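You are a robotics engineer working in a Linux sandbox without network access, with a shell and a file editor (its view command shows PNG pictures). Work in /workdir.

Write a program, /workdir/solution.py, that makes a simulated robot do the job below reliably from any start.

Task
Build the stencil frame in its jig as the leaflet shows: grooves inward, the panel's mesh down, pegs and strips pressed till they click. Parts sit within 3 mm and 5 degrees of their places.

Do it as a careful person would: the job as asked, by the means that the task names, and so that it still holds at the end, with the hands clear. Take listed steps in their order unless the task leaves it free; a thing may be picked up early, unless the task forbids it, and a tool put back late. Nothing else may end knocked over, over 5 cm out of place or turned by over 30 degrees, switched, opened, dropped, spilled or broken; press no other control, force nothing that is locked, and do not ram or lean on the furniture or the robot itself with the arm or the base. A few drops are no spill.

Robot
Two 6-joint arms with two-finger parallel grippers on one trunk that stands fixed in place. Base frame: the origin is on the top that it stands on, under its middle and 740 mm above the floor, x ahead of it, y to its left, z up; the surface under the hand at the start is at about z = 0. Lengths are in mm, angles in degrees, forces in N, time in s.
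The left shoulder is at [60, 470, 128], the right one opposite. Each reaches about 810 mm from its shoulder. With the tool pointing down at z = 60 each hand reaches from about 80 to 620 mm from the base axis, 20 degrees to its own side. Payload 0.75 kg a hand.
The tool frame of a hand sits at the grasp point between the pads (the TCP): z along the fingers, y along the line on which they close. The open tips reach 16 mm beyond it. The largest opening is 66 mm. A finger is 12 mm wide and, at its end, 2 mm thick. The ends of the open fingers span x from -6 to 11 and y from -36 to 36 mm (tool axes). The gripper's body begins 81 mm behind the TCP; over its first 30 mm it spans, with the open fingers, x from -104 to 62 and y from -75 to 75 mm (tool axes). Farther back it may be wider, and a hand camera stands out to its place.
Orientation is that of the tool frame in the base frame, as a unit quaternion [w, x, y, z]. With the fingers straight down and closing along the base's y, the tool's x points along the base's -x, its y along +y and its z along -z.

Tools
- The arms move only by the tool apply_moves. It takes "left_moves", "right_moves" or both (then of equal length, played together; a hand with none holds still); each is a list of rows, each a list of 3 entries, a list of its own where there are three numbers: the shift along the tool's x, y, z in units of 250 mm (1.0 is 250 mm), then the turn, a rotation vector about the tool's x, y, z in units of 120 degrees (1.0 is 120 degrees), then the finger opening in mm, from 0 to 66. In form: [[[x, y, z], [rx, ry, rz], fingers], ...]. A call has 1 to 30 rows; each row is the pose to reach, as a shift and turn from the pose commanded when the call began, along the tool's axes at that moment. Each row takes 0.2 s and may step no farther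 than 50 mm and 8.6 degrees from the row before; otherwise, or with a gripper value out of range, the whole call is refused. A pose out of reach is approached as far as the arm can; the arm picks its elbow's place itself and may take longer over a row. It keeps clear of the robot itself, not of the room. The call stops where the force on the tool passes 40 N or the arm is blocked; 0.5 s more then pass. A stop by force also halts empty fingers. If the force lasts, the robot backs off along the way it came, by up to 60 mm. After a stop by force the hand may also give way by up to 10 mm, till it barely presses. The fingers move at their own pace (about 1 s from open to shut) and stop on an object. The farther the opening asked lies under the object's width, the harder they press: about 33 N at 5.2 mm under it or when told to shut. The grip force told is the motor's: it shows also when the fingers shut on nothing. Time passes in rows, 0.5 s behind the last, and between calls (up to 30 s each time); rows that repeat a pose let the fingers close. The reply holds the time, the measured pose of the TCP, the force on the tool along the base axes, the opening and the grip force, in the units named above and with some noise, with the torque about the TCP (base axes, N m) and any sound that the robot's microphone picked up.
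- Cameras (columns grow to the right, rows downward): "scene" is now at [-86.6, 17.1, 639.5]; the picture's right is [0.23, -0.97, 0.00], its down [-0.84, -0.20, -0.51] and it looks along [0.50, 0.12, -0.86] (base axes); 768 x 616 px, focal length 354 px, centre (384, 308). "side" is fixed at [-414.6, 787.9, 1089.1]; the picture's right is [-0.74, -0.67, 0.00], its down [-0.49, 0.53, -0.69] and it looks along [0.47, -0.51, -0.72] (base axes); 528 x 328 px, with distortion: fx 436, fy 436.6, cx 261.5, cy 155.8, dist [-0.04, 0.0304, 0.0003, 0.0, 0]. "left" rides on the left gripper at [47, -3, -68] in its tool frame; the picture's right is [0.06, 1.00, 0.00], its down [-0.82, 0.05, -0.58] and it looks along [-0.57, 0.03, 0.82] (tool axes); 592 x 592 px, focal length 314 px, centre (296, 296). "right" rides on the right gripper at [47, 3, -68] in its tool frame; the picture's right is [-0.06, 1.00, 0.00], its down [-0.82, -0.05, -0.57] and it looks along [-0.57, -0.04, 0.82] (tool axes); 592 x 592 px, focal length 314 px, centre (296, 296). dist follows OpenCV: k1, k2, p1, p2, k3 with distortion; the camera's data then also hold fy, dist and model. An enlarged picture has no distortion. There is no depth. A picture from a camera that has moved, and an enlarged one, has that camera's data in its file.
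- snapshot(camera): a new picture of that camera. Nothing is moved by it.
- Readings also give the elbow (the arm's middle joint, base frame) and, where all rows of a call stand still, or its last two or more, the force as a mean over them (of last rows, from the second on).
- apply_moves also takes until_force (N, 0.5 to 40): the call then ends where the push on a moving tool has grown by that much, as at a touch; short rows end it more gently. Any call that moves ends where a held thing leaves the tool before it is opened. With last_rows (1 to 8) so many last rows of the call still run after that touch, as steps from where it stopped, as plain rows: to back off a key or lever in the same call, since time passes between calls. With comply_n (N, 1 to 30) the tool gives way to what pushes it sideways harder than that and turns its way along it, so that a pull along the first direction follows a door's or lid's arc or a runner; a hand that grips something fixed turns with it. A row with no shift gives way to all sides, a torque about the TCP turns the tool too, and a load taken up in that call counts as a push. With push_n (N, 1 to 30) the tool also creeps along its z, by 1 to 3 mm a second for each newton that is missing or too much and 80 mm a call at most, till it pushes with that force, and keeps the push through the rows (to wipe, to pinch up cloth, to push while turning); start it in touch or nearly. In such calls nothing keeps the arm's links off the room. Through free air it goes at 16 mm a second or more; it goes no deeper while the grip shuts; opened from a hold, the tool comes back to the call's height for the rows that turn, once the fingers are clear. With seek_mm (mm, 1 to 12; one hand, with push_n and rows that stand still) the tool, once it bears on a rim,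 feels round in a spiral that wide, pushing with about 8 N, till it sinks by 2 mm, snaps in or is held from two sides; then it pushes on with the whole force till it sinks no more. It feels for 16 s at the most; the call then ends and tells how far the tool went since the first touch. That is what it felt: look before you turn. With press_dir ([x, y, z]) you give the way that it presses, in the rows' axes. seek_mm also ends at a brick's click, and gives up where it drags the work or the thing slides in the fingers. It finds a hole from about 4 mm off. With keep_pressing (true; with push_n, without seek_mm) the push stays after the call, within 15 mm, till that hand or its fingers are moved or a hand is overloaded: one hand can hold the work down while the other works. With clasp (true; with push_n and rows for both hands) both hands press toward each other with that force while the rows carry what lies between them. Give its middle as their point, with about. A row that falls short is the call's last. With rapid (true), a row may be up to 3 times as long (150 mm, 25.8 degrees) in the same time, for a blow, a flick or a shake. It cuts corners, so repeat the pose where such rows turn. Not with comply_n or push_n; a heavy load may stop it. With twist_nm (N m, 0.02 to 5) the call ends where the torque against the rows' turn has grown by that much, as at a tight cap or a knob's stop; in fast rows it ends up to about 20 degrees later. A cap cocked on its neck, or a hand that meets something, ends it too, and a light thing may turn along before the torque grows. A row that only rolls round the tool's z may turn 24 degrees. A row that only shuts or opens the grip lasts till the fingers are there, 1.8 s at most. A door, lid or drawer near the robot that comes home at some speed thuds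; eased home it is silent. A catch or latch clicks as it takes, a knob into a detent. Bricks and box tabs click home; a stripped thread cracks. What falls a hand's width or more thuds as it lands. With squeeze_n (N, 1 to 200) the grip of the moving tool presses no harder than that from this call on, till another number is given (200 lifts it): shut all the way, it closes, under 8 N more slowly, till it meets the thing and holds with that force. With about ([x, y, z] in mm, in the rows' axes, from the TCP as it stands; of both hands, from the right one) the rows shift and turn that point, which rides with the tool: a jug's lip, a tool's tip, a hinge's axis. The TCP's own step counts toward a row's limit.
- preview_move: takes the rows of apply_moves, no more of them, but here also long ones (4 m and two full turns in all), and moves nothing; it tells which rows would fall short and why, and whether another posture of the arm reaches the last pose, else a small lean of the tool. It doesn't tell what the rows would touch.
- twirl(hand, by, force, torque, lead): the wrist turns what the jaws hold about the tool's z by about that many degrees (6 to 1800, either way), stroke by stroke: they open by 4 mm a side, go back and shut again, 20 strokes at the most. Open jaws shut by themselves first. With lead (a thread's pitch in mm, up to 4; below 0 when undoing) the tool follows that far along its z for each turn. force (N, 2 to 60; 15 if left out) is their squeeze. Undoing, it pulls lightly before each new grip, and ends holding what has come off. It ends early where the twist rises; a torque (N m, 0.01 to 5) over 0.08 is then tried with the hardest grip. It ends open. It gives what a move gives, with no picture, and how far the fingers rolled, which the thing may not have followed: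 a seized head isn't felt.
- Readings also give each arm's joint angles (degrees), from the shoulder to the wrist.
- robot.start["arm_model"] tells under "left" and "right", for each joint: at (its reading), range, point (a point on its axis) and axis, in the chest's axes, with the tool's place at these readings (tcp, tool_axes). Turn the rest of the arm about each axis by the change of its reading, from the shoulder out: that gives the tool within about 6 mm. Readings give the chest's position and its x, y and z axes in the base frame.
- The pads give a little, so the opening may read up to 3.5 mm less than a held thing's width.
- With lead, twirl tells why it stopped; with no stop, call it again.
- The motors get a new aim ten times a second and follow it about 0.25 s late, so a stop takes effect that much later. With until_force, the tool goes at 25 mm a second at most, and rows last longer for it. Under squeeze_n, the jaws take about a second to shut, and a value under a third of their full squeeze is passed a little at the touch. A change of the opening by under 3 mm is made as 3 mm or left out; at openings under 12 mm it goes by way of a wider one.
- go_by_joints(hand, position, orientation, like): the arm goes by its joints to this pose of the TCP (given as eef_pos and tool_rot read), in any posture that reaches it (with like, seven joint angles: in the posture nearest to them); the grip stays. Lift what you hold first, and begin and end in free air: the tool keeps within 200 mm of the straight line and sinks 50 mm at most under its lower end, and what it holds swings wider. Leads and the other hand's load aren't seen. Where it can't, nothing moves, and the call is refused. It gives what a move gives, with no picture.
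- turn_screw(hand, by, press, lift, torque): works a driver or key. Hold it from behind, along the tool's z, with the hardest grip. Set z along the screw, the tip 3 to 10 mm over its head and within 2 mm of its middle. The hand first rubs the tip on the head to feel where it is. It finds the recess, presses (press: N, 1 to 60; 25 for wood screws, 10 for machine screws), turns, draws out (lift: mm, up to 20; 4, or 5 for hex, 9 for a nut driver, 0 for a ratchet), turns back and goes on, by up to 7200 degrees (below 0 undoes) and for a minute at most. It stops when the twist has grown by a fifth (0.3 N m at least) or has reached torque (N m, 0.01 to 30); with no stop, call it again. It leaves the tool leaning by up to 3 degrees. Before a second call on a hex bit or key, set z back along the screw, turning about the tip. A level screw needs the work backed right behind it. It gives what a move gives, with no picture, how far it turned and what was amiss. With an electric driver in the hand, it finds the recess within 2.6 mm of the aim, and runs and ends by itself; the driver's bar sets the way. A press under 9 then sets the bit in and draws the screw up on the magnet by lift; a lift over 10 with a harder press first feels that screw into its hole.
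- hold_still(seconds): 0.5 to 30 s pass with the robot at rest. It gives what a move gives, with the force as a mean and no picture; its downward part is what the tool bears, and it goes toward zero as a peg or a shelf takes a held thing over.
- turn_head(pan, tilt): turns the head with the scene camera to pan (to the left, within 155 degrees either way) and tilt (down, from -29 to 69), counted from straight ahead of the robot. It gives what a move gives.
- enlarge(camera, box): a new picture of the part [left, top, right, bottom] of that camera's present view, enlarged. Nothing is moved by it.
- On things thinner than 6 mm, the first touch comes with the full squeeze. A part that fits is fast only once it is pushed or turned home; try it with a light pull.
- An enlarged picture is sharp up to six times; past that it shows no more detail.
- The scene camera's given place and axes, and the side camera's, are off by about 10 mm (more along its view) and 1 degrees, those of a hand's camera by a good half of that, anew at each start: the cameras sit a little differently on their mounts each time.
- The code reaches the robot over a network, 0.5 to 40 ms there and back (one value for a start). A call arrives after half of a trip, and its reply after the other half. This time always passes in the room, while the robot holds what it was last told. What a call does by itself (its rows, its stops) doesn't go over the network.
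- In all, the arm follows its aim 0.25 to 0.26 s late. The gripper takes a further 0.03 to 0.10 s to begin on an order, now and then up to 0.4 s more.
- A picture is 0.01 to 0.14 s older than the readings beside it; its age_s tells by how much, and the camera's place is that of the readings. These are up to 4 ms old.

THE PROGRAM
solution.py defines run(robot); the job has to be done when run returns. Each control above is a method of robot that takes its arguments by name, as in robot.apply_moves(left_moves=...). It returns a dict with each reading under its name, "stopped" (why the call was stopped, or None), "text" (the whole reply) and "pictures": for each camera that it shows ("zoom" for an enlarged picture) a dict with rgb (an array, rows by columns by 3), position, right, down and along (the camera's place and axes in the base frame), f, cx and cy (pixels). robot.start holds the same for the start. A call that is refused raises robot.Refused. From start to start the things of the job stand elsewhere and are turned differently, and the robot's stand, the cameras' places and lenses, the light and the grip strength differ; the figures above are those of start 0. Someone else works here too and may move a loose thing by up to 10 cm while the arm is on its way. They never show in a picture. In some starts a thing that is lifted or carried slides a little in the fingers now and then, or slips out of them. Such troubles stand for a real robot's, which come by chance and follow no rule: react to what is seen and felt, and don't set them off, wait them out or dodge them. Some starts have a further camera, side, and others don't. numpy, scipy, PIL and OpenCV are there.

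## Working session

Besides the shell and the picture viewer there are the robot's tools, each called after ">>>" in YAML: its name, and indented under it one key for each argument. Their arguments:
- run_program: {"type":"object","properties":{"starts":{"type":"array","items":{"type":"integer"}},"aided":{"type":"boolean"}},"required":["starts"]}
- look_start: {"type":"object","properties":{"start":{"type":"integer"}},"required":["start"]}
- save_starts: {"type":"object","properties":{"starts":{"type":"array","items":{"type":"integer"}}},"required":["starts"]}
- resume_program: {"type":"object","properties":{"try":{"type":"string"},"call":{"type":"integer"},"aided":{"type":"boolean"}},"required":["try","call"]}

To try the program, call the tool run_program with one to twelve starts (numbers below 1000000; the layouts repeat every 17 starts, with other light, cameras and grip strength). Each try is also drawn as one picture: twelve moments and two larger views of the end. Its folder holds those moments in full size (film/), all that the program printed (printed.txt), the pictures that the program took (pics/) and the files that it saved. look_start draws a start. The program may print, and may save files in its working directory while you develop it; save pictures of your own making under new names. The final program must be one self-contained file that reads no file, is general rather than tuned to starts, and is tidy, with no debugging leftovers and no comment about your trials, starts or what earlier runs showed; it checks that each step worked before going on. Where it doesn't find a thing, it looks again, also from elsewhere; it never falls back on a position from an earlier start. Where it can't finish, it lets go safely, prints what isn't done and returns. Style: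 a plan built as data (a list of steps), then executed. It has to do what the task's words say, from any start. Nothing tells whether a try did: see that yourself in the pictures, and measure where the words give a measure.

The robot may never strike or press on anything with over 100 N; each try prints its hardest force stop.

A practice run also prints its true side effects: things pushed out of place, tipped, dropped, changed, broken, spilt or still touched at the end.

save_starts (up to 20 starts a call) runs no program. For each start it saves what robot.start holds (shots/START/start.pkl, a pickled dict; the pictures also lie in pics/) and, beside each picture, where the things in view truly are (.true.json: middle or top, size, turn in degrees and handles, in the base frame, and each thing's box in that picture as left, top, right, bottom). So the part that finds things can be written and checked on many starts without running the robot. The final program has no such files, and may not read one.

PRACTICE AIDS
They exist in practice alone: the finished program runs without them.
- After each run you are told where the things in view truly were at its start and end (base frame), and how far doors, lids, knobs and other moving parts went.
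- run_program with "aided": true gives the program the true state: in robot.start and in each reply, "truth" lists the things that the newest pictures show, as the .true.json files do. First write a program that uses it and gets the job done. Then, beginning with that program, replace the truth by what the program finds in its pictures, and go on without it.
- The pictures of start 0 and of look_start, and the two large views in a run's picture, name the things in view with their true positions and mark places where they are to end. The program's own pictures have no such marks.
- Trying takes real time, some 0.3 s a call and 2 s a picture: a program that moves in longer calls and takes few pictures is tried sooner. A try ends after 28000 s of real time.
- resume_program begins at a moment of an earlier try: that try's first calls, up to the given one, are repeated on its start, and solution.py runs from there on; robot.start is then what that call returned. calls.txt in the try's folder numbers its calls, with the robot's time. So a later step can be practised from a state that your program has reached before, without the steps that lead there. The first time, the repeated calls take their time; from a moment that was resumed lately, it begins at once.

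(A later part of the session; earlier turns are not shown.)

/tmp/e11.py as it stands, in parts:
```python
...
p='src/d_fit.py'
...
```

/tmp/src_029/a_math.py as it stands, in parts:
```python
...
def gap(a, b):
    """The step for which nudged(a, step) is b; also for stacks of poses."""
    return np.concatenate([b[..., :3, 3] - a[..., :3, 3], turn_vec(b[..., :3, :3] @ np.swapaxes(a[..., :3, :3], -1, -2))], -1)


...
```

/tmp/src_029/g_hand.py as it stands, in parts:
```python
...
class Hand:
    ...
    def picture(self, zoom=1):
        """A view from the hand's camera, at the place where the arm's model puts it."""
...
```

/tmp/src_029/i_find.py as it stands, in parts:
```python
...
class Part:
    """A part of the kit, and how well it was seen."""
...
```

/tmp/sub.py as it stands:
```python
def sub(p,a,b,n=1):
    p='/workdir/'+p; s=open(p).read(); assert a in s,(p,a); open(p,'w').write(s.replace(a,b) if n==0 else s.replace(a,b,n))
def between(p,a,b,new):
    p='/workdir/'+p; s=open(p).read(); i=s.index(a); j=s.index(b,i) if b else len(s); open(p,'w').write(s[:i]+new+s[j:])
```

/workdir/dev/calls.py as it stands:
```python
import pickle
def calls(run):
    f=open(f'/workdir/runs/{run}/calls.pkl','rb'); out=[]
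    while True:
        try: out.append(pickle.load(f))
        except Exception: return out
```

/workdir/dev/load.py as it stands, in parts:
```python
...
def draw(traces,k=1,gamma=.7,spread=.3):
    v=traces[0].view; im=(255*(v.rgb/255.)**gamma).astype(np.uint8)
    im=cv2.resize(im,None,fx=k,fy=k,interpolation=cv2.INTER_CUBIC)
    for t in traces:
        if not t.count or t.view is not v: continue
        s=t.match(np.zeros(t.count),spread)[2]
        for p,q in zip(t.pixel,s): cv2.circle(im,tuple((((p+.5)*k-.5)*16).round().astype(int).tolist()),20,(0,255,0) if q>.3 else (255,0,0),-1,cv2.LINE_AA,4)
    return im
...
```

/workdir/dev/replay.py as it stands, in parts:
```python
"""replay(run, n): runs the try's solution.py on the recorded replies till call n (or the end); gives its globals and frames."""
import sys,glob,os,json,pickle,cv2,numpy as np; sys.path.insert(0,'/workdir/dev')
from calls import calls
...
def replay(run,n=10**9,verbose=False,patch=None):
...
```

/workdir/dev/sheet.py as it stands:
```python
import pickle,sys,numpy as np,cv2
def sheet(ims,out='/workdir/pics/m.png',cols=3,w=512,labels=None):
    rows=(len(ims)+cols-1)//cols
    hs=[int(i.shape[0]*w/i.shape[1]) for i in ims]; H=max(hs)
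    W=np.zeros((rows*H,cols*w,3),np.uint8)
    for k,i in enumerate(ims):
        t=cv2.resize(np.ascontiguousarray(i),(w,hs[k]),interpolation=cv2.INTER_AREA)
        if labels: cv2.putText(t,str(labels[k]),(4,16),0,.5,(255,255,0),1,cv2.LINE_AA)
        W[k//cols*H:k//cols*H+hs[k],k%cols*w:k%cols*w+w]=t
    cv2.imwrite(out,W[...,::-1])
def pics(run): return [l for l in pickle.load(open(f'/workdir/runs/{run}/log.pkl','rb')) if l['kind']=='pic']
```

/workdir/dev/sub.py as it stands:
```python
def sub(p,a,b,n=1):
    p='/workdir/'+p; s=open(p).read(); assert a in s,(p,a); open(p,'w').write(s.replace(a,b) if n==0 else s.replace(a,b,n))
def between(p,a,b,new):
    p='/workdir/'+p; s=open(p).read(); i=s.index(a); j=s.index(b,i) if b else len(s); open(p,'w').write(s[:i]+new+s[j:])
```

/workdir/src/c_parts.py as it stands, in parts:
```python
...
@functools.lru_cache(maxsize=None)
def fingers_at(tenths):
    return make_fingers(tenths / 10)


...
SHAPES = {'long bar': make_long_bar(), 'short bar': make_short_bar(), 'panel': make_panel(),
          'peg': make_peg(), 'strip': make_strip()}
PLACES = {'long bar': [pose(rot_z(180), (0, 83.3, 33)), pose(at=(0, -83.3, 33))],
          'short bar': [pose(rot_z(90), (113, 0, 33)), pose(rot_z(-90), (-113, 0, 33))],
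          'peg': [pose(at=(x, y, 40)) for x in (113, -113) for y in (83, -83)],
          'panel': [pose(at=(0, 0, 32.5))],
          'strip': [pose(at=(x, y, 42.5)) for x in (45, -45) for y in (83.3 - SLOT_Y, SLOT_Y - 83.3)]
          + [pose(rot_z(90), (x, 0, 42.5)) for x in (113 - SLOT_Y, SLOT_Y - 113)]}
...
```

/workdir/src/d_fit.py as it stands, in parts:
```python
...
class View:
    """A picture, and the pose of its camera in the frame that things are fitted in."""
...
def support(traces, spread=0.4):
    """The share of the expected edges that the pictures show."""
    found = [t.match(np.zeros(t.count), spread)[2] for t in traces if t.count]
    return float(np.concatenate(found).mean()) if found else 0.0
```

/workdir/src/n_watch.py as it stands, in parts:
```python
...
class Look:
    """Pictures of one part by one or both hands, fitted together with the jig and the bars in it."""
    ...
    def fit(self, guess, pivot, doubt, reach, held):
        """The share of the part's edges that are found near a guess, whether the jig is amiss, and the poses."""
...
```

```bash
cd /workdir && cat src/l_cell.py src/m_plan.py
```

```text
# ---------------------------------------------------------------- the robot and what it knows

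IN_ITS_PLACE = {False: (3, 3, 0.2, 0.2, 0.2, 2), True: (1, 1, 4, 2, 2, 1)}      # how far off a large and a small part may be
ON_THE_LEVEL = (1, 1, 0, 0, 0, 1)       # the shifts and turns that keep a part lying flat


class Cell:
    """Both hands, the head camera and all that is known about the table."""

    def __init__(self, robot):
        self.robot = robot
        self.hands = [Hand(robot, name) for name in ('left', 'right')]
        self.parts = []
        self.phantoms = []          # parts that were not found again from close by
        self.mishaps = []           # where things went wrong
        self.base = None            # the poses of the robot's base and of its head camera in the jig's frame
        self.head = None
        self.overview = None        # the head's latest view of the table
        self.calibrated = []
        self.jammed = False         # whether the last part would not go in
        self.inspected = False
        self.centrings = 0          # how often the finished frame has been shifted in the jig
        self.rng = np.random.default_rng(1)

    def other(self, hand):
        return self.hands[hand is self.hands[0]]

    # -- what is where

    def lying(self, but=None):
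        return [p for p in self.parts if p is not but and all(p is not h.held for h in self.hands)]

    def loose(self, kind=None):
        return [p for p in self.lying() if p.place is None and kind in (None, p.kind)]

    def seated(self, kind=None):
        return [p for p in self.parts if p.place is not None and kind in (None, p.kind)]

    def bars(self, but=None):
        return [p for p in self.seated() if p is not but and p.kind in BARS]

    def fast(self, part):
        """Whether a part has clicked, or is held by one that has."""
        return part.place is not None and any(p.home and (p is part or part.kind not in SMALL and part.touches(p, 3)) for p in self.parts)

    def stray_bar(self, tolerance):
        """The bar that is farthest from its place, if that is too far and no peg holds it."""
        offsets = {p: off_place(p.shape, p.pose, PLACES[p.kind][p.place])[0] for p in self.bars() if not self.fast(p)}
        say('    bars', [round(float(x), 1) for x in offsets.values()])
        return max((p for p in offsets if offsets[p] > tolerance), key=offsets.get, default=None)

    def worst_offset(self):
        """The longest of the ways from the places to the middles of their parts, on the level."""
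        return max([np.zeros(3)] + [(p.pose - PLACES[p.kind][p.place])[:3, 3] * (1, 1, 0) for p in self.seated()], key=norm)

    def unseat(self, part):
        """Counts a part as loose again, and with it those that rest on it."""
        for above in self.seated():
            if ORDER.index(above.kind) > ORDER.index(part.kind) and above.touches(part, 3) and not self.fast(above):
                self.unseat(above)
        part.place = None

    def doubt(self, part):
        """Forgets a part that may have been seen in error."""
        self.parts.remove(part)
        self.phantoms.append(part)

    def credible(self, part):
        """Whether a part is well seen, and neither at the foot of an arm nor where two were seen in error."""
        return (part.score > SURE[part.kind] and not around(part.pose[:3, 3] * (1, 1, 0), [(PEDESTALS, self.base)], 4)
                and sum(p.kind == part.kind and part.overlaps(p) for p in self.phantoms) < 2)

    def bears_out(self, seen, part):
        """Whether what has been seen can be a part."""
        return seen.score > SURE[part.kind] and not any(seen.overlaps(p) for p in self.lying(part))

    def bodies(self, but=None):
        return self.scenery + [p.body for p in self.lying(but)]

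    def room(self, but=None):
        return Room(self.fixed.plus(p.body for p in self.lying(but)), self.posts)

    def ground(self, but=None):
        """What loose parts may lie on."""
        bodies = [p.body for p in self.lying(but) if p.place is not None or p.kind not in SMALL]
        return Terrain().plus(self.station + bodies).grown(-3)

    def mishaps_near(self, part):
        return sum(norm(point - part.pose[:3, 3]) < 20 for point in self.mishaps)

    # -- getting about

    @staticmethod
    def parked(hand):
        return hand.nominal.joints(pose(rot_z(15 * hand.side) @ DOWN, (311, 537 * hand.side, 300)))

    def beside(self, hand):
        """The other hand's forearm, gripper and load."""
        other = self.other(hand)
        elbow, wrist, tool = other.arm.chain(other.q)
        load = [(other.held.shape, tool @ inverse(other.grip))] if other.held else []
        return [(FOREARM_SHAPE, pose(least_turn(UP, wrist - elbow), elbow))] + other.gripper() + load

    def draw_back(self, hand, rest=0):
        """Takes a hand back along its fingers, as far as its joints and the tall things let it."""
        path = np.array([hand.q, *itertools.takewhile(lambda q: joint_room(q) > -5, hand.line(hand.tool @ back(STAND_BACK), 13))])
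        beside = self.room().for_arm(hand.arm, path, hand.opening)[1]
        hand.follow(path[np.cumprod(beside >= min(beside[0], 0)) > 0], rest)

    def travel(self, hand, goal, rest=0):
        """Takes a hand to a posture, clear of the table, the other hand and its load; higher if it meets something."""
        if joint_room(goal) < -3:
            raise Trouble(f'the {hand.name} arm cannot reach there')
        detours = [hand.nominal.joints(pose(rot_z(-50 * hand.side) @ DOWN, (280, 230 * hand.side, 280))), self.parked(hand)]
        for least_lift in (0, 35, 70):
            hand.make_sure()
            rows = route(hand, goal, self.room(), self.beside(hand), detours, least_lift)
            if rows is None:
                way_out = into_the_open(hand, self.room(), self.beside(hand), self.rng)
                say('    OPEN', hand.name, len(way_out))
                if not way_out or not hand.follow(way_out):
                    break
                rows = route(hand, goal, self.room(), self.beside(hand), detours, least_lift)
            if rows is None:
                break
            if hand.follow(rows, rest) and np.abs(hand.q - goal).max() < 4:
                return hand.make_sure()
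            hand.sure = False
        raise Trouble(f'the {hand.name} arm found no clear way')

    def park(self, hand):
        """Takes a hand out of the way; the other one first, if that bars it."""
        try:
            if np.abs(hand.q - self.parked(hand)).max() > 4:
                self.travel(hand, self.parked(hand))
        except Trouble:
            for each in (self.other(hand), hand):
                self.travel(each, self.parked(each))

    def outlooks(self, hand, marks, nearest, farthest, upward=0.0):
        """Postures, well over the table, whose camera has one of some marks in the middle of its view or so far up in it."""
        room, reach = self.room(), self.rng.uniform(nearest, farthest, 1500)
        tools = np.array([pose(turn(np.r_[self.rng.normal(0, 24, 2), 0]) @ rot_z(self.rng.uniform(0, 360)) @ DOWN) for _ in reach])
        cameras = tools @ hand.arm.mount
        sight = cameras[:, :3, :3] @ unit((0, -upward, 1))
        tools = shifted(tools, self.rng.choice(marks, len(reach)) - cameras[:, :3, 3] - sight * reach[:, None])
        postures = hand.arm.joints(tools)
        good = np.flatnonzero((joint_room(postures) > 8) & (sight[:, 2] < -0.6))
        good = good[(room.for_fingers(tools[good], WIDE, 45) > 55) & (room.for_arm(hand.arm, postures[good], WIDE).min(0) > 65)
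                    & (room.wider(45).clearance(carry(tools[good], PALM_SKIN)) > 40)]
        return postures[good], reach[good], -sight[good, 2]

    # -- looking over the table

    def head_picture(self):
        """An enlarged picture of the part of the head camera's view that shows the table."""
        low, high = np.clip([self.table_pixels.min(0), self.table_pixels.max(0)], 0, self.head_size)
        counts = np.ceil((high - low) / self.head_size * 3.6).astype(int)
        tile = np.ceil(self.head_size * ((high - low + 4 * counts) / counts / self.head_size).max())
        xs, ys = (np.linspace(a, b - side, n).clip(0, size - side) for a, b, side, n, size in zip(low, high, tile, counts, self.head_size))
        boxes = [np.r_[x, y, (x, y) + tile].astype(int).tolist() for y in ys for x in xs]
        return stitched([self.robot.enlarge(camera='scene', box=box)['pictures']['zoom'] for box in boxes])

    def head_view(self):
        for hand in self.hands:
            self.park(hand)
        view = View(self.head_picture(), self.head, tint=self.head_tint)
        self.follow_jig(view)
        return view

    def stand(self, base, board, table):
        """Takes note of where the robot, the board and the table's backdrop stand in the jig's frame."""
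        self.station = STATION[:2] + [(RACKS, board), (BOARD, board)]
        self.scenery = self.station[:3] + [(BACKDROP, table), (PEDESTALS, base)]
        self.fixed = Terrain().plus(self.station)
        self.posts = [(BACKDROP, table), (POLE, base)] + [(KEEP_OUT, base @ pose(at=SHOULDER * (1, h.side, 0))) for h in self.hands]
        for hand in self.hands:
            hand.arm = Arm(hand.side, base, hand.arm.errors)
        self.base, self.board, self.table = base, board, table

    def follow_jig(self, view):
        """The jig can slide on the board, and the board on the table; in the jig's frame, all else then moves."""
        jig, board, parts = self.station[:2], self.station[2:], [p.body for p in self.lying()]
        move, board_move = inverse(slid(view, jig, board + parts)), slid(view, board, jig + parts)
        for part in self.loose():
            if not JIG.covers(part.pose[:3, 3]):
                on_board = BOARD.covers(carry(inverse(self.board), part.pose[:3, 3]))
                part.pose = move @ (board_move if on_board else ORIGIN) @ part.pose
        view.camera = self.head = move @ self.head
        self.stand(move @ self.base, move @ board_move @ self.board, move @ self.table)
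        for hand in self.calibrated:
            hand.sightings = [(q, move @ camera, covariance) for q, camera, covariance in hand.sightings]
            hand.arm = calibrated(hand.arm, hand.sightings)

    def find_jig(self):
        """Takes the arms out of the view, and finds the jig and the parts."""
        for hand in self.hands:
            hand.anchor(self.parked(hand))
        for pan, tilt in ((0, 52), (0, 44), (20, 52), (-20, 52)):
            self.robot.turn_head(pan=pan, tilt=tilt)
            whole = View(self.robot.snapshot(camera='scene')['pictures']['scene'])
            self.head_size = whole.size
            self.table_pixels = whole.pixels([(x, y, 20) for x, y in ((40, 430), (200, 660), (750, 660)) for y in (y, -y)])
            picture = self.head_picture()
            station = find_station(picture)
            if station:
                break
        else:
            raise Trouble('the jig is not to be seen')
        base, camera = station
        self.head_tint = colour_cast([View(picture, camera)])
        self.head = fit_camera(View(picture, camera, tint=self.head_tint), STATION, [], 1.5)[0]
        self.stand(base, ORIGIN, ORIGIN)
        self.survey(View(picture, self.head, tint=self.head_tint))

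    def seen_again(self, part, view):
        """The pose at which a view shows a part, if that is about where it is thought to be."""
        bodies = self.bodies(part)
        if part.place is None:
            ground = self.ground(part)
            again = or_freely(rated(part.kind, part.pose, [view], bodies, 2, ground), part.pose, [view], bodies, 2, ground)
        else:
            again = rated(part.kind, part.pose, [view], bodies, 2, sigma=IN_ITS_PLACE[part.kind in SMALL])
        say('    there', part.kind, part.place, again.score, gap(part.pose, again.pose))
        return again.pose if again.score > 0.8 * SURE[part.kind] and norm(gap(again.pose, part.pose)[:3]) < 5.5 else None

    def open_places(self, kind):
        """The places for a kind of part that are empty and ready for it."""
        ready = all(len(self.seated(k)) == KIT[k] for k in MADE_BY[kind])
        return [i for i in range(KIT[kind]) if ready and all(p.place != i for p in self.seated(kind))]

    def take_in(self, part):
        """Adds a part that has been found; as seated, if it lies in a place."""
        for index, turned in itertools.product(self.open_places(part.kind), alike(part.kind)):
            place = PLACES[part.kind][index] @ turned
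            aside, height = off_place(part.shape, part.pose, place)
            if part.pose[2, 2] > 0.996 and (aside < 4.5 and height < 10 if part.kind in SMALL else aside < 2.5 and height < 3.5):
                part.place = index
                part.pose = nudged(place, gap(place, part.pose) * ((1, 1, 1, 0, 0, 0) if part.kind in SMALL else ON_THE_LEVEL))
                break
        self.parts.append(part)

    def seek(self, view, kinds):
        """Adds the parts of some kinds that a view shows in their places or elsewhere."""
        for kind, index in [(k, i) for k in kinds if k in SMALL for i in self.open_places(k)]:
            part = rated(kind, shifted(PLACES[kind][index], 3 * UP), [view], self.bodies(), 3, sigma=IN_ITS_PLACE[True])
            if part.score > 0.45 and sum(p.kind == kind for p in self.parts) < KIT[kind] and not any(map(part.overlaps, self.parts)):
                self.take_in(part)
        for part in sorted(search(view, kinds, self.parts, self.ground(), self.scenery, self.credible), key=lambda p: ORDER.index(p.kind)):
            self.take_in(part)

    def survey(self, view):
        """Keeps the parts that a view of the whole table still shows, and seeks the others in it. A stray bar is to be laid anew."""
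        self.overview = view
        unsure = self.loose() + [p for p in self.seated() if p.kind not in SMALL and not self.fast(p)]
        for part, at in [(p, self.seen_again(p, view)) for p in unsure]:
            if at is None:
                self.unseat(part)
                self.parts.remove(part)
            elif part.place is not None:
                part.pose = nudged(part.pose, gap(part.pose, at) * ON_THE_LEVEL)
        if bar := self.stray_bar(1.3 if self.jammed else 2.6):
            self.unseat(bar)
        self.jammed = False
        for kinds in (BARS + ('panel',), ('strip',), ('peg',)):
            self.seek(view, kinds)
        say('  survey', len(self.seated()), [(p.kind, p.pose[:3, 3].round().astype(int).tolist(), round(float(p.score), 2)) for p in self.loose()])

    def examine(self, hand, part):
        """Looks at a doubtful part from three sides, and keeps it as they show it or forgets it. Tells whether it is there."""
        postures = self.outlooks(hand, [part.pose[:3, 3]], 165, 215, 0.3)[0]
        views, hand.asked = [], WIDE
        for index in spread_out((hand.arm.tool(postures) @ hand.arm.mount)[:, :3, 3], 0, 3):
            self.travel(hand, postures[index], 3)
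            views.append(hand.picture())
        self.sight(hand, views, 3)
        bodies, ground, fits = self.bodies(part), self.ground(part), [Part(part.kind, part.pose)]
        for i, view in enumerate(views, 1):
            ending_with_it = views[i:] + views[:i]
            seen = best_of(part.kind, [part.pose] + other_lies(part, view, bodies), ending_with_it, bodies, ground)
            fits.append(or_freely(seen, seen.pose, ending_with_it, bodies, 4, ground))
        seen = max(fits, key=lambda fit: fit.score)
        say('  examine', part.kind, part.pose[:3, 3], gap(part.pose, seen.pose), [round(float(f.score), 2) for f in fits], views and show(fit_pose(part.shape, seen.pose, views, bodies, .3, [.01] * 6)[1]))
        if self.bears_out(seen, part):
            part.pose = seen.pose
        else:
            self.doubt(part)
        return part in self.parts

    def look_around(self, kind):
        """Seeks a part with the hands' cameras, from over every stretch of the table; first where something last went wrong."""
        spots = carry(self.base, [(x, y, 10) for x in (110, 270, 430, 590) for y in np.linspace(-550, 550, 7)])
        last, known = self.mishaps[-1] if self.mishaps else np.zeros(3), len(self.parts)
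        for spot in spots[np.argsort(norm(spots - last, axis=1))]:
            hand = min(self.hands, key=lambda h: norm(h.arm.foot[:3, 3] - spot))
            postures, _, steepness = self.outlooks(hand, [spot], 230, 290, 0.4)
            if len(postures):
                self.park(self.other(hand))
                hand.asked = WIDE
                self.travel(hand, postures[np.argmin(np.abs(postures - hand.q).max(1) / 400 - steepness)], 3)
                view = hand.picture()
                self.sight(hand, [view], 3)
                self.seek(view, [kind])
                say('  around', spot, len(self.loose(kind)))
                if any([part.place is not None or self.examine(hand, part) for part in self.parts[known:]]):
                    return
        raise Trouble(f'a {kind} is nowhere to be seen')

    # -- calibration

    def calibration_postures(self, hand, count):
        """Postures, as unlike each other as can be, from which the camera sees the jig; the first from afar."""
        marks = np.array([(0, 0, 30), (-hand.side * 110, 70, 30), (-hand.side * 110, -70, 30), (hand.side * 90, 0, 30)])
        postures, reach, steepness = self.outlooks(hand, marks, 190, 340)
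        chosen = list(postures[spread_out(postures / (20, 20, 30, 35, 25, 70), np.argmax(reach + 400 * steepness), count)])
        ordered = [chosen.pop(0)]
        while chosen:
            ordered.append(chosen.pop(np.abs(chosen - ordered[-1]).max(1).argmin()))
        return ordered

    def sight(self, hand, views, reach, afresh=False):
        """Adds what some views show of the station to the hand's calibration, and corrects the views by it."""
        others = [p.body for p in self.lying()]
        for view in views:
            fits = [fit_camera(view, self.station, others, reach)]
            if afresh and support(fits[0][2]) < 0.55:
                view.camera = aimed(view)
                for wider in (2 * reach, reach):
                    fits.append(fit_camera(view, self.station, others, wider))
                    view.camera = fits[-1][0]
            camera, covariance, traces = max(fits, key=lambda fit: support(fit[2]))
            if support(traces) > 0.42 and sum(t.count for t in traces) > 40:
                hand.sightings.append((view.posture, camera, covariance))
        if hand.sightings:
            hand.arm = calibrated(hand.arm, hand.sightings)
        for view in views:
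            view.camera = hand.arm.tool(view.posture) @ hand.arm.mount

    def calibrate(self, hand):
        """Measures how an arm and its camera are really built."""
        views, hand.sightings = [], []
        hand.gauge_mount()
        for q in self.calibration_postures(hand, 9):
            self.travel(hand, q)
            views.append(hand.picture())
        for reach in (8, 6, 4, 2):
            afresh, hand.sightings = len(hand.sightings) < 6, []
            self.sight(hand, views, 8 if afresh else reach, afresh)
            say('  calibrated', hand.name, len(hand.sightings))
        if len(hand.sightings) < 6:
            hand.arm = Arm(hand.side, self.base)
            raise Trouble(f'the {hand.name} camera cannot make out the jig')
        hand.tint = colour_cast(views)
        self.calibrated.append(hand)
        self.park(hand)
# ---------------------------------------------------------------- where the parts go, and by which hands

LET_GO = {'long bar': 1.3, 'short bar': 1.3, 'peg': 5, 'panel': 10.5, 'strip': 3}       # height over its place at which a part is left


def free_places(cell, kind):
    return [i for i in cell.open_places(kind) if not any(Part(kind, PLACES[kind][i]).overlaps(p) for p in cell.loose())]


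def seating(cell, kind, hand, grips, widths, room, leeway=0):
    """For each free place and each grip, the cost of setting the part down there and the opening to let it go."""
    return {i: standing(hand, shifted(PLACES[kind][i], LET_GO[kind] * UP) @ grips, widths, room, leeway) for i in free_places(cell, kind)}


def finishing(cell, kind, room):
    """For each hand and grasp, the least cost of seating a part."""
    grasps, out = GRASPS[kind], {}
    for hand in cell.hands:
        costs = [costs for costs, _ in seating(cell, kind, hand, grasps.grips, grasps.widths, room).values()]
        out[hand] = grasps.best_alike(np.min(costs + [np.inf + grasps.costs], 0))
    return out


def attitudes(cell, part):
    """The poses by which a part may be taken, with their costs: a tilted strip rights itself between the pads."""
    at = part.pose
    if part.kind == 'peg':
        axis = at[:3, 2]
        level = unit(np.cross(UP if abs(axis[2]) < 0.9 else X, axis))
        return [(pose(np.c_[np.cross(level, axis), level, axis], at[:3, 3]), 0)]
    racked = at[2, 2] > 0.9 and norm(carry(inverse(cell.board), at[:3, 3])[:2] - RACK_SLOTS, axis=1).min() < 6
    rolls = (0, 10, -10, 20, -20) if part.kind == 'strip' and not racked else (0,)
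    return [(at @ pose(at=4.5 * Z) @ pose(rot_x(roll)) @ pose(at=-4.5 * Z), abs(roll) / 5) for roll in rolls]


def first_holds(cell, part, leeway=0):
    """The cost, the number of the grasp and the hold for each way of picking a part up; shuffled where that has failed."""
    grasps, room, out = GRASPS[part.kind], cell.room(part), []
    poses, extras = zip(*attitudes(cell, part))
    for hand in cell.hands:
        costs, openings = np.moveaxis([standing(hand, at @ grasps.grips, grasps.widths, room, leeway) for at in poses], 1, 0)
        costs = costs + np.array(extras)[:, None] + grasps.costs + leeway
        costs += cell.mishaps_near(part) * (cell.rng.uniform(0, 2) + cell.rng.uniform(0, 2, len(grasps.costs)))
        out += [(costs[k, i], i, Hold(hand, grasps.grips[i], grasps.widths[i], openings[k, i], poses[k]))
                for i, k in enumerate(costs.argmin(0)) if np.isfinite(costs[k, i])]
    return out if out or leeway else first_holds(cell, part, LEEWAY)


def plan_pick(cell, part, onward):
    """The first hold on a lying part: one from which it can go on to a place, if that is wanted and possible."""
    room, firsts = cell.room(part), first_holds(cell, part)
    if not firsts:
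        raise Trouble(f'there is no way to take a {part.kind}')
    if onward:
        finish = finishing(cell, part.kind, room)
        _, holds = chain_of_holds(part.kind, [(c, finish[hold.hand][i], hold) for c, i, hold in firsts], finish, cell.hands, room)
        say('  pick', part.kind, part.pose[:3, 3], 'tilt', angle_between(part.pose[:3, 2], UP), 'cost', _, [(h.hand.name, float(h.width), float(h.opening), round(angle_between((h.at @ h.grip)[:3, 2], -UP))) for h in holds or ()])
        if holds:
            return holds[0]
    return min(firsts, key=lambda first: first[0])[2]


def covered(cell, part):
    """Whether another part lies on this one."""
    return cell.room(part).terrain.clearance(carry(part.pose, part.shape.skin(5))) < -4 and any(
        other.pose[2, 3] > part.pose[2, 3] + 2 and other.touches(part, 2) for other in cell.loose())


def next_part(cell, kind):
    """The part to take next: any that strays in the jig, else the easiest of a kind, else one that is in its way."""
    def effort(part):
        return min((cost for cost, _, _ in first_holds(cell, part)), default=np.inf) + 6 * covered(cell, part) + 3 * cell.mishaps_near(part)

    strays = [p for p in cell.loose() if (np.abs(carry(p.pose, p.shape.skin(10))[:, :2]) < (131, 101)).all(1).any()]
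    for parts in (strays, cell.loose(kind)):
        efforts = [effort(p) for p in parts]
        if np.isfinite(efforts).any():
            return parts[np.argmin(efforts)]
    nearest = [p for p in cell.loose() if any(p is not w and p.touches(w, 25) for w in cell.loose(kind)) and np.isfinite(effort(p))]
    if not nearest:
        for part in cell.loose(kind):
            cell.doubt(part)
        raise Trouble(f'there is no way to take a {kind}')
    return min(nearest, key=effort)


def resting_place(cell, hand):
    """A pose of the tool, and an opening, at which the part in a hand can be let go just over a bare spot of the table."""
    part, room, rng, count = hand.held, cell.room(), cell.rng, 12000
    turns = np.array([rot_z(yaw) @ RESTING[part.kind][i] @ rot_z(roll * (part.kind == 'peg')) @ hand.grip[:3, :3] for yaw, roll, i
                      in zip(*rng.uniform(0, 360, (2, count)), rng.integers(len(RESTING[part.kind]), size=count))])
    turns[::2] = Rotation.from_rotvec(rng.normal(0, 0.3, (count // 2, 3))).as_matrix() @ turns[::2]
    tools = np.tile(ORIGIN, (count, 1, 1))
    spots = rng.uniform((130, -150, 0), (600, 550, 0), (count, 3)) * (1, hand.side, 1)
    tools[:, :3, :3], tools[:, :3, 3] = turns, carry(cell.base, spots)
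    tools = tools[tools[:, 2, 2] < -0.4]
    skins = carry(tools @ inverse(hand.grip), part.shape.skin(8 if part.kind in SMALL else 20))
    under = room.terrain.clearance(skins)
    lift = np.maximum(1.5 - under, 1 - room.for_fingers(tools, hand.width + 14, 4))
    uneven = [(room.wider(-m).clearance(skins[:, :, None]) - room.wider(m).clearance(skins[:, :, None])).max(1) > 1 for m in (14, 24, 35)]
    bare = ~uneven[0] & (skins[..., 2].min(1) - under < BOARD_TOP + 1)
    tools, fall = shifted(tools, lift[:, None] * UP)[bare], (under + lift)[bare]
    costs, openings = standing(hand, tools, np.full(len(tools), hand.width), room)
    costs += 3 * np.sum(uneven, 0)[bare]
    poses = tools @ inverse(hand.grip)
    costs += fall / 2 + np.array([oddness(part.kind, at) for at in poses]) / 3 + 3 * (poses[:, 2, 2] < 0.9) * (part.kind != 'peg')
    costs[distance_from(room.posts, carry(poses, part.shape.box)) < 70] = np.inf
    costs += norm(carry(inverse(cell.base), poses[:, :3, 3])[:, :2] - (300, 0), axis=1) / 150
    if not np.isfinite(costs).any():
        raise Trouble(f'there is no room to put a {part.kind} down')
    return tools[costs.argmin()], openings[costs.argmin()]
```

```bash
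cd /workdir && df -h /tmp /workdir | tail -2; cat > dev/looks.py <<'E'
"""looks.py RUN...: dumps the inputs of each close look by the jig, with the true bars, to /tmp/looks/RUN.pkl"""
import sys,pickle,os; sys.path.insert(0,'/workdir/dev')
from replay import replay
from calls import calls
import numpy as np
os.makedirs('/tmp/looks',exist_ok=True)
for run in sys.argv[1:]:
    out=[]
    C=calls(run)
    truth=[]; now={}
    for nm,kw,rep in C:
        if isinstance(rep,dict):
            for t in rep.get('truth') or []: now[t['name']]=(t['centre'],t['yaw'],t['tilt'],len(truth))
            truth.append(dict(now))
    del C
    def patch(G):
        L=G['Look']; old=L.best; oi=L.__init__; V=G['View']; vi=V.__init__
        def vinit(s,picture,camera=None,hiding=(),tint=(1,1,1)):
            vi(s,picture,camera,hiding,tint); s.meta={k:v for k,v in picture.items() if k!='rgb'}; s.tint=tint
        V.__init__=vinit
        fa=G['fingers_at']; names={}
        def fingers_at(t):
            s=fa(t); names[id(s)]=('fingers',t); return s
        G['fingers_at']=fingers_at
        for k,v in G['SHAPES'].items(): names[id(v)]=('shape',k)
        for k,v in G.items():
            if isinstance(v,G['Shape']): names[id(v)]=('global',k)
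        def init(s,cell,*a,**k):
            s.cell=cell; oi(s,cell,*a,**k)
        def best(s,guesses,pivot,doubt,held):
            cell=s.cell
            if s.bars:
                rec=dict(n=cell.robot.n,kind=s.part.kind,part=cell.parts.index(s.part) if s.part in cell.parts else None,guesses=guesses,pivot=pivot,doubt=doubt,held=held,
                  views=[(v.meta,v.camera,[(names[id(sh)],at,m) for sh,at,m in v.hiding],v.tint) for v in s.views],
                  parts=[(p.kind,p.pose,p.place,p.home) for p in cell.parts],bars=[cell.parts.index(b) for b in s.bars],
                  others=[(names[id(sh)],at) for sh,at in s.others],truth=truth[cell.robot.n])
            r=old(s,guesses,pivot,doubt,held)
            if s.bars:
                rec.update(after=[b.pose for b in s.bars],at=s.part.pose,score=r); out.append(rec)
            return r
        L.best=best; L.__init__=init
    replay(run,1000 if '156' not in run else 700,patch=patch)
    pickle.dump(out,open(f'/tmp/looks/{run}.pkl','wb')); print(run,len(out),flush=True)
E
ls -d runs/0{29,30,33}_* | xargs -n1 basename | tr '\n' ' '; python3 - <<'E'
import sys; sys.path.insert(0,'/workdir/dev')
from calls import calls
C=calls('033_start156')
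for t in C[453][2]['truth']: print({k:t[k] for k in ('name','centre','yaw','tilt')})
E
```

```text
/dev/vda        252G  7.0G   75G   9% /
/dev/vda        252G  7.0G   75G   9% /
029_start119 029_start120 029_start122 029_start132 029_start140 029_start141 029_start142 029_start143 030_start144 030_start145 030_start146 030_start147 030_start148 030_start149 030_start150 030_start151 030_start152 030_start153 030_start154 030_start155 033_start133 033_start144 033_start146 033_start153 033_start156 033_start157 033_start158 033_start159 {'name': 'long frame bar', 'centre': [453.0, 30.0, 33.0], 'yaw': 90.0, 'tilt': 0}
{'name': 'short frame bar', 'centre': [370.0, 143.0, 33.0], 'yaw': -180.0, 'tilt': 0}
{'name': 'long frame bar', 'centre': [287.0, 30.0, 33.0], 'yaw': -90.0, 'tilt': 0}
{'name': 'short frame bar', 'centre': [370.0, -83.0, 33.0], 'yaw': 0.0, 'tilt': 0}
{'name': 'stencil panel', 'centre': [476.0, 333.0, 19.0], 'yaw': -3.0, 'tilt': 0}
{'name': 'corner peg', 'centre': [287.0, -83.0, 40.0], 'yaw': -126.0, 'tilt': 1}
{'name': 'corner peg', 'centre': [453.0, 143.0, 40.0], 'yaw': 88.0, 'tilt': 0}
{'name': 'corner peg', 'centre': [453.0, -83.0, 40.0], 'yaw': -90.0, 'tilt': 0}
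{'name': 'corner peg', 'centre': [287.0, 143.0, 40.0], 'yaw': 15.0, 'tilt': 0}
{'name': 'locking strip', 'centre': [295.0, -205.0, 21.0], 'yaw': -90.0, 'tilt': 0}
{'name': 'locking strip', 'centre': [340.0, -442.0, 8.0], 'yaw': 133.0, 'tilt': 40}
{'name': 'locking strip', 'centre': [158.0, -235.0, 9.0], 'yaw': 25.0, 'tilt': 0}
{'name': 'locking strip', 'centre': [342.0, -325.0, 21.0], 'yaw': -90.0, 'tilt': 0}
{'name': 'locking strip', 'centre': [576.0, -248.0, 9.0], 'yaw': 91.0, 'tilt': 0}
{'name': 'locking strip', 'centre': [158.0, -358.0, 9.0], 'yaw': 9.0, 'tilt': 0}
{'name': 'frame jig', 'centre': [370.0, 30.0, 21.0], 'yaw': -90.0, 'tilt': 0}
```

```bash
cd /workdir && python3 - <<'E'
import sys; sys.path.insert(0,'dev')
from sub import sub
sub('dev/looks.py',"            for t in rep.get('truth') or []: now[t['name']]=(t['centre'],t['yaw'],t['tilt'],len(truth))\n",
"""            for t in rep.get('truth') or []:
                if 'jig' in t['name']: now['jig']=(t['centre'],t['yaw'],t['tilt'],len(truth))
            for t in rep.get('truth') or []:
                if 'bar' in t['name'] and 'jig' in now:
                    d=np.subtract(t['centre'],now['jig'][0])
                    if abs(d[0])<100 and abs(d[1])<130 and t['centre'][2]<37:
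                        now[('long bar',int(d[0]<0)) if 'long' in t['name'] else ('short bar',int(d[1]>0))]=(t['centre'],t['yaw'],t['tilt'],len(truth))
""")
E
export OMP_NUM_THREADS=1; time python3 dev/looks.py 033_start156 2>&1 | tail -3
(nohup python3 dev/looks.py 029_start119 029_start120 029_start122 029_start132 029_start140 029_start141 029_start142 029_start143 030_start145 030_start147 030_start148 030_start149 030_start150 030_start151 030_start152 030_start154 030_start155 033_start133 033_start144 033_start146 033_start153 033_start157 033_start158 033_start159 > /tmp/looks.log 2>&1 &)
```

```text
seat panel 1: a panel will not go in
seat panel 1: a panel will not go in
033_start156 54
real	0m47.433s
user	0m46.797s
sys	0m0.696s
```

```bash
cd /workdir && cat dev/load.py; cat > dev/lookev.py <<'E'
import sys,pickle,cv2,numpy as np; sys.path.insert(0,'/workdir/dev')
import load as S
np.set_printoptions(precision=2,suppress=True,linewidth=200)
def shape(k): return S.fingers_at(k[1]) if k[0]=='fingers' else S.SHAPES[k[1]] if k[0]=='shape' else getattr(S,k[1])
def records(run): return pickle.load(open(f'/tmp/looks/{run}.pkl','rb'))
def make(rec):
    L=S.Look.__new__(S.Look); parts=[]
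    for kind,at,place,home in rec['parts']:
        p=S.Part(kind,at); p.place=place; p.home=home; parts.append(p)
    L.part=parts[rec['part']] if rec['part'] is not None else S.Part(rec['kind'],rec['guesses'][0][0])
    L.views=[S.View(dict(m,rgb=cv2.imread(m['file'])[...,::-1].copy()),cam,[(shape(k),a,mm) for k,a,mm in h],t) for m,cam,h,t in rec['views']]
    L.hands=list(range(len(L.views))); L.marks=[S.CORNERS,S.JIG]; L.bars=[parts[i] for i in rec['bars']]; L.others=[(shape(k),a) for k,a in rec['others']]
    return L,parts
def true_bar(rec,b):
    t=rec['truth'].get((b.kind,b.place)); j=rec['truth']['jig']
    if t is None: return None
    d=np.subtract(t[0],j[0]); return np.array([-d[1],d[0]])
E
cat > /tmp/t2.py <<'E'
import sys; sys.path.insert(0,'/workdir/dev')
from lookev import *
rec=[r for r in records('033_start156') if r['n']==466][0]
L,parts=make(rec)
old=S.solve
def solve(layout,sigma,reach,*a,**k):
    x,c,tr=old(layout,sigma,reach,*a,**k)
    print(x[:6],x[6:12],x[12:18],x[18:].reshape(-1,3)); print([(t.count,round(S.support([t]),2)) for t in tr])
    return x,c,tr
S.G['solve']=solve
for b in L.bars: print(b.kind,b.place,S.gap(S.PLACES[b.kind][b.place],b.pose),true_bar(rec,b))
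L.fit(rec['guesses'][0][0],rec['pivot'],rec['doubt'],2.5,True)
for b in L.bars: b.pose=S.PLACES[b.kind][b.place]
L.fit(rec['guesses'][0][0],rec['pivot'],rec['doubt'],2.5,True)
E
```

```text
import glob,pickle,sys,time,json,os
_G=globals()
for _f in sorted(glob.glob('/workdir/src/*.py')): exec(compile(open(_f).read(),_f,'exec'),_G)
from sheet import sheet,pics
np.set_printoptions(precision=2,suppress=True,linewidth=170)
def draw(traces,k=1,gamma=.7,spread=.3):
    v=traces[0].view; im=(255*(v.rgb/255.)**gamma).astype(np.uint8)
    im=cv2.resize(im,None,fx=k,fy=k,interpolation=cv2.INTER_CUBIC)
    for t in traces:
        if not t.count or t.view is not v: continue
        s=t.match(np.zeros(t.count),spread)[2]
        for p,q in zip(t.pixel,s): cv2.circle(im,tuple((((p+.5)*k-.5)*16).round().astype(int).tolist()),20,(0,255,0) if q>.3 else (255,0,0),-1,cv2.LINE_AA,4)
    return im
def loadpic(f):
    d=json.load(open(f[:-4]+'.json')); d['rgb']=cv2.imread(f)[...,::-1].copy(); return d
def scene_tiles(s):
    return [loadpic(f) for f in sorted(glob.glob(f'/workdir/runs/0{"09" if s<12 else "10"}_start{s}/pics/*_zoom.png'))]
def truth(s):
    T={}
    for f in glob.glob(f'/workdir/shots/{s}/pics/*.true.json'):
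        for t in json.load(open(f))['things']: T[t['name'],tuple(t['centre'])]=t
    return list(T.values())
Y0={s:80 for s in range(17)}; Y0.update({3:30,4:30,5:180,13:180,6:-120,15:-120,16:-120,14:-20})
KIND={'long frame bar':'long bar','short frame bar':'short bar','stencil panel':'panel','corner peg':'peg','locking strip':'strip'}
def true_base(s): return inverse(pose(rot_z(-90),[370,Y0[s%17],0]))
```

```bash
cd /workdir && sed -i "s/S.G\['solve'\]=solve/S.solve=solve/" /tmp/t2.py && OMP_NUM_THREADS=1 python3 /tmp/t2.py
```

```text
long bar 0 [ 0.16  0.18  0.    0.    0.   -0.2 ] [-0. 83.]
long bar 1 [ 1.12  0.8   0.    0.    0.   -0.25] [ -0. -83.]
short bar 1 [0.11 1.11 0.   0.   0.   0.05] [-113.    0.]
short bar 0 [0.69 0.13 0.   0.   0.   0.83] [113.   0.]
[-0.06 -0.12  0.11 -0.56  0.04 -0.01] [-0.58  0.82  1.64  0.13  0.09  0.01] [ 0.91  0.81  0.05  0.16 -0.28  0.24] [[-0.19 -0.55  0.33]
 [-1.69 -0.37  0.24]
 [ 1.53  0.38 -0.69]
 [ 2.44 -0.12 -1.47]]
[(156, 0.92), (0, 0.0), (57, 0.97), (1, 0.29), (0, 0.0), (0, 0.0), (10, 0.58), (220, 0.7), (174, 0.55), (0, 0.0), (42, 0.33), (220, 0.16), (90, 0.41), (64, 0.57)]Traceback (most recent call last):
  File "/tmp/t2.py", line 12, in <module>
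    L.fit(rec['guesses'][0][0],rec['pivot'],rec['doubt'],2.5,True)
    ~~~~~^^^^^^^^^^^^^^^^^^^^^^^^^^^^^^^^^^^^^^^^^^^^^^^^^^^^^^^^^
  File "/workdir/src/n_watch.py", line 57, in fit
    say('    fit', x[:6], [(t.count, round(support([t]), 2)) for t in own], 'cam', np.abs(x[6:9]).max(), 'rest', sum(t.count for t in rest), support(rest), show(traces))
    ^^^
NameError: name 'say' is not defined
```

```bash
cd /workdir && cat >> dev/lookev.py <<'E'
S.say=lambda *a:None
S.show=lambda *a:''
E
cat >> /tmp/t2.py <<'E'
def solve(layout,sigma,reach,*a,**k):
    x,c,tr=old(layout,np.r_[sigma[:18],np.full(len(sigma)-18,1e-3)],reach,*a,**k)
    print(x[:6],x[6:12],x[12:18]); print([(t.count,round(S.support([t]),2)) for t in tr])
    cv2.imwrite('/workdir/pics/m.png',S.draw(tr[7:],2.5)[...,::-1])
    return x,c,tr
S.solve=solve
L.fit(rec['guesses'][0][0],rec['pivot'],rec['doubt'],2.5,True)
E
OMP_NUM_THREADS=1 python3 /tmp/t2.py
```

```text
long bar 0 [ 0.16  0.18  0.    0.    0.   -0.2 ] [-0. 83.]
long bar 1 [ 1.12  0.8   0.    0.    0.   -0.25] [ -0. -83.]
short bar 1 [0.11 1.11 0.   0.   0.   0.05] [-113.    0.]
short bar 0 [0.69 0.13 0.   0.   0.   0.83] [113.   0.]
[-0.06 -0.12  0.11 -0.56  0.04 -0.01] [-0.58  0.82  1.64  0.13  0.09  0.01] [ 0.91  0.81  0.05  0.16 -0.28  0.24] [[-0.19 -0.55  0.33]
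 [-1.69 -0.37  0.24]
 [ 1.53  0.38 -0.69]
 [ 2.44 -0.12 -1.47]]
[(156, 0.92), (0, 0.0), (57, 0.97), (1, 0.29), (0, 0.0), (0, 0.0), (10, 0.58), (220, 0.7), (174, 0.55), (0, 0.0), (42, 0.33), (220, 0.16), (90, 0.41), (64, 0.57)]
[-0.05 -0.12  0.08 -0.58  0.05 -0.01] [-0.6   0.78  1.63  0.13  0.11 -0.  ] [ 0.9   0.83  0.04  0.14 -0.29  0.23] [[-1.13 -0.4   0.13]
 [-0.76  0.38 -0.  ]
 [ 1.47  1.42 -0.62]
 [ 3.03 -0.25 -0.94]]
[(156, 0.92), (0, 0.0), (57, 0.98), (1, 0.33), (0, 0.0), (0, 0.0), (10, 0.57), (220, 0.7), (174, 0.57), (0, 0.0), (43, 0.29), (220, 0.19), (90, 0.42), (64, 0.57)]
[-0.07 -0.12 -0.01 -0.72  0.18 -0.05] [-0.72  0.49  0.91  0.02 -0.08  0.13] [-1.35  0.67 -1.33 -0.07 -0.15  0.02]
[(155, 0.92), (0, 0.0), (60, 0.94), (2, 0.61), (0, 0.0), (0, 0.0), (10, 0.35), (220, 0.36), (179, 0.5), (0, 0.0), (26, 0.15), (220, 0.17), (111, 0.19), (63, 0.47)]
```

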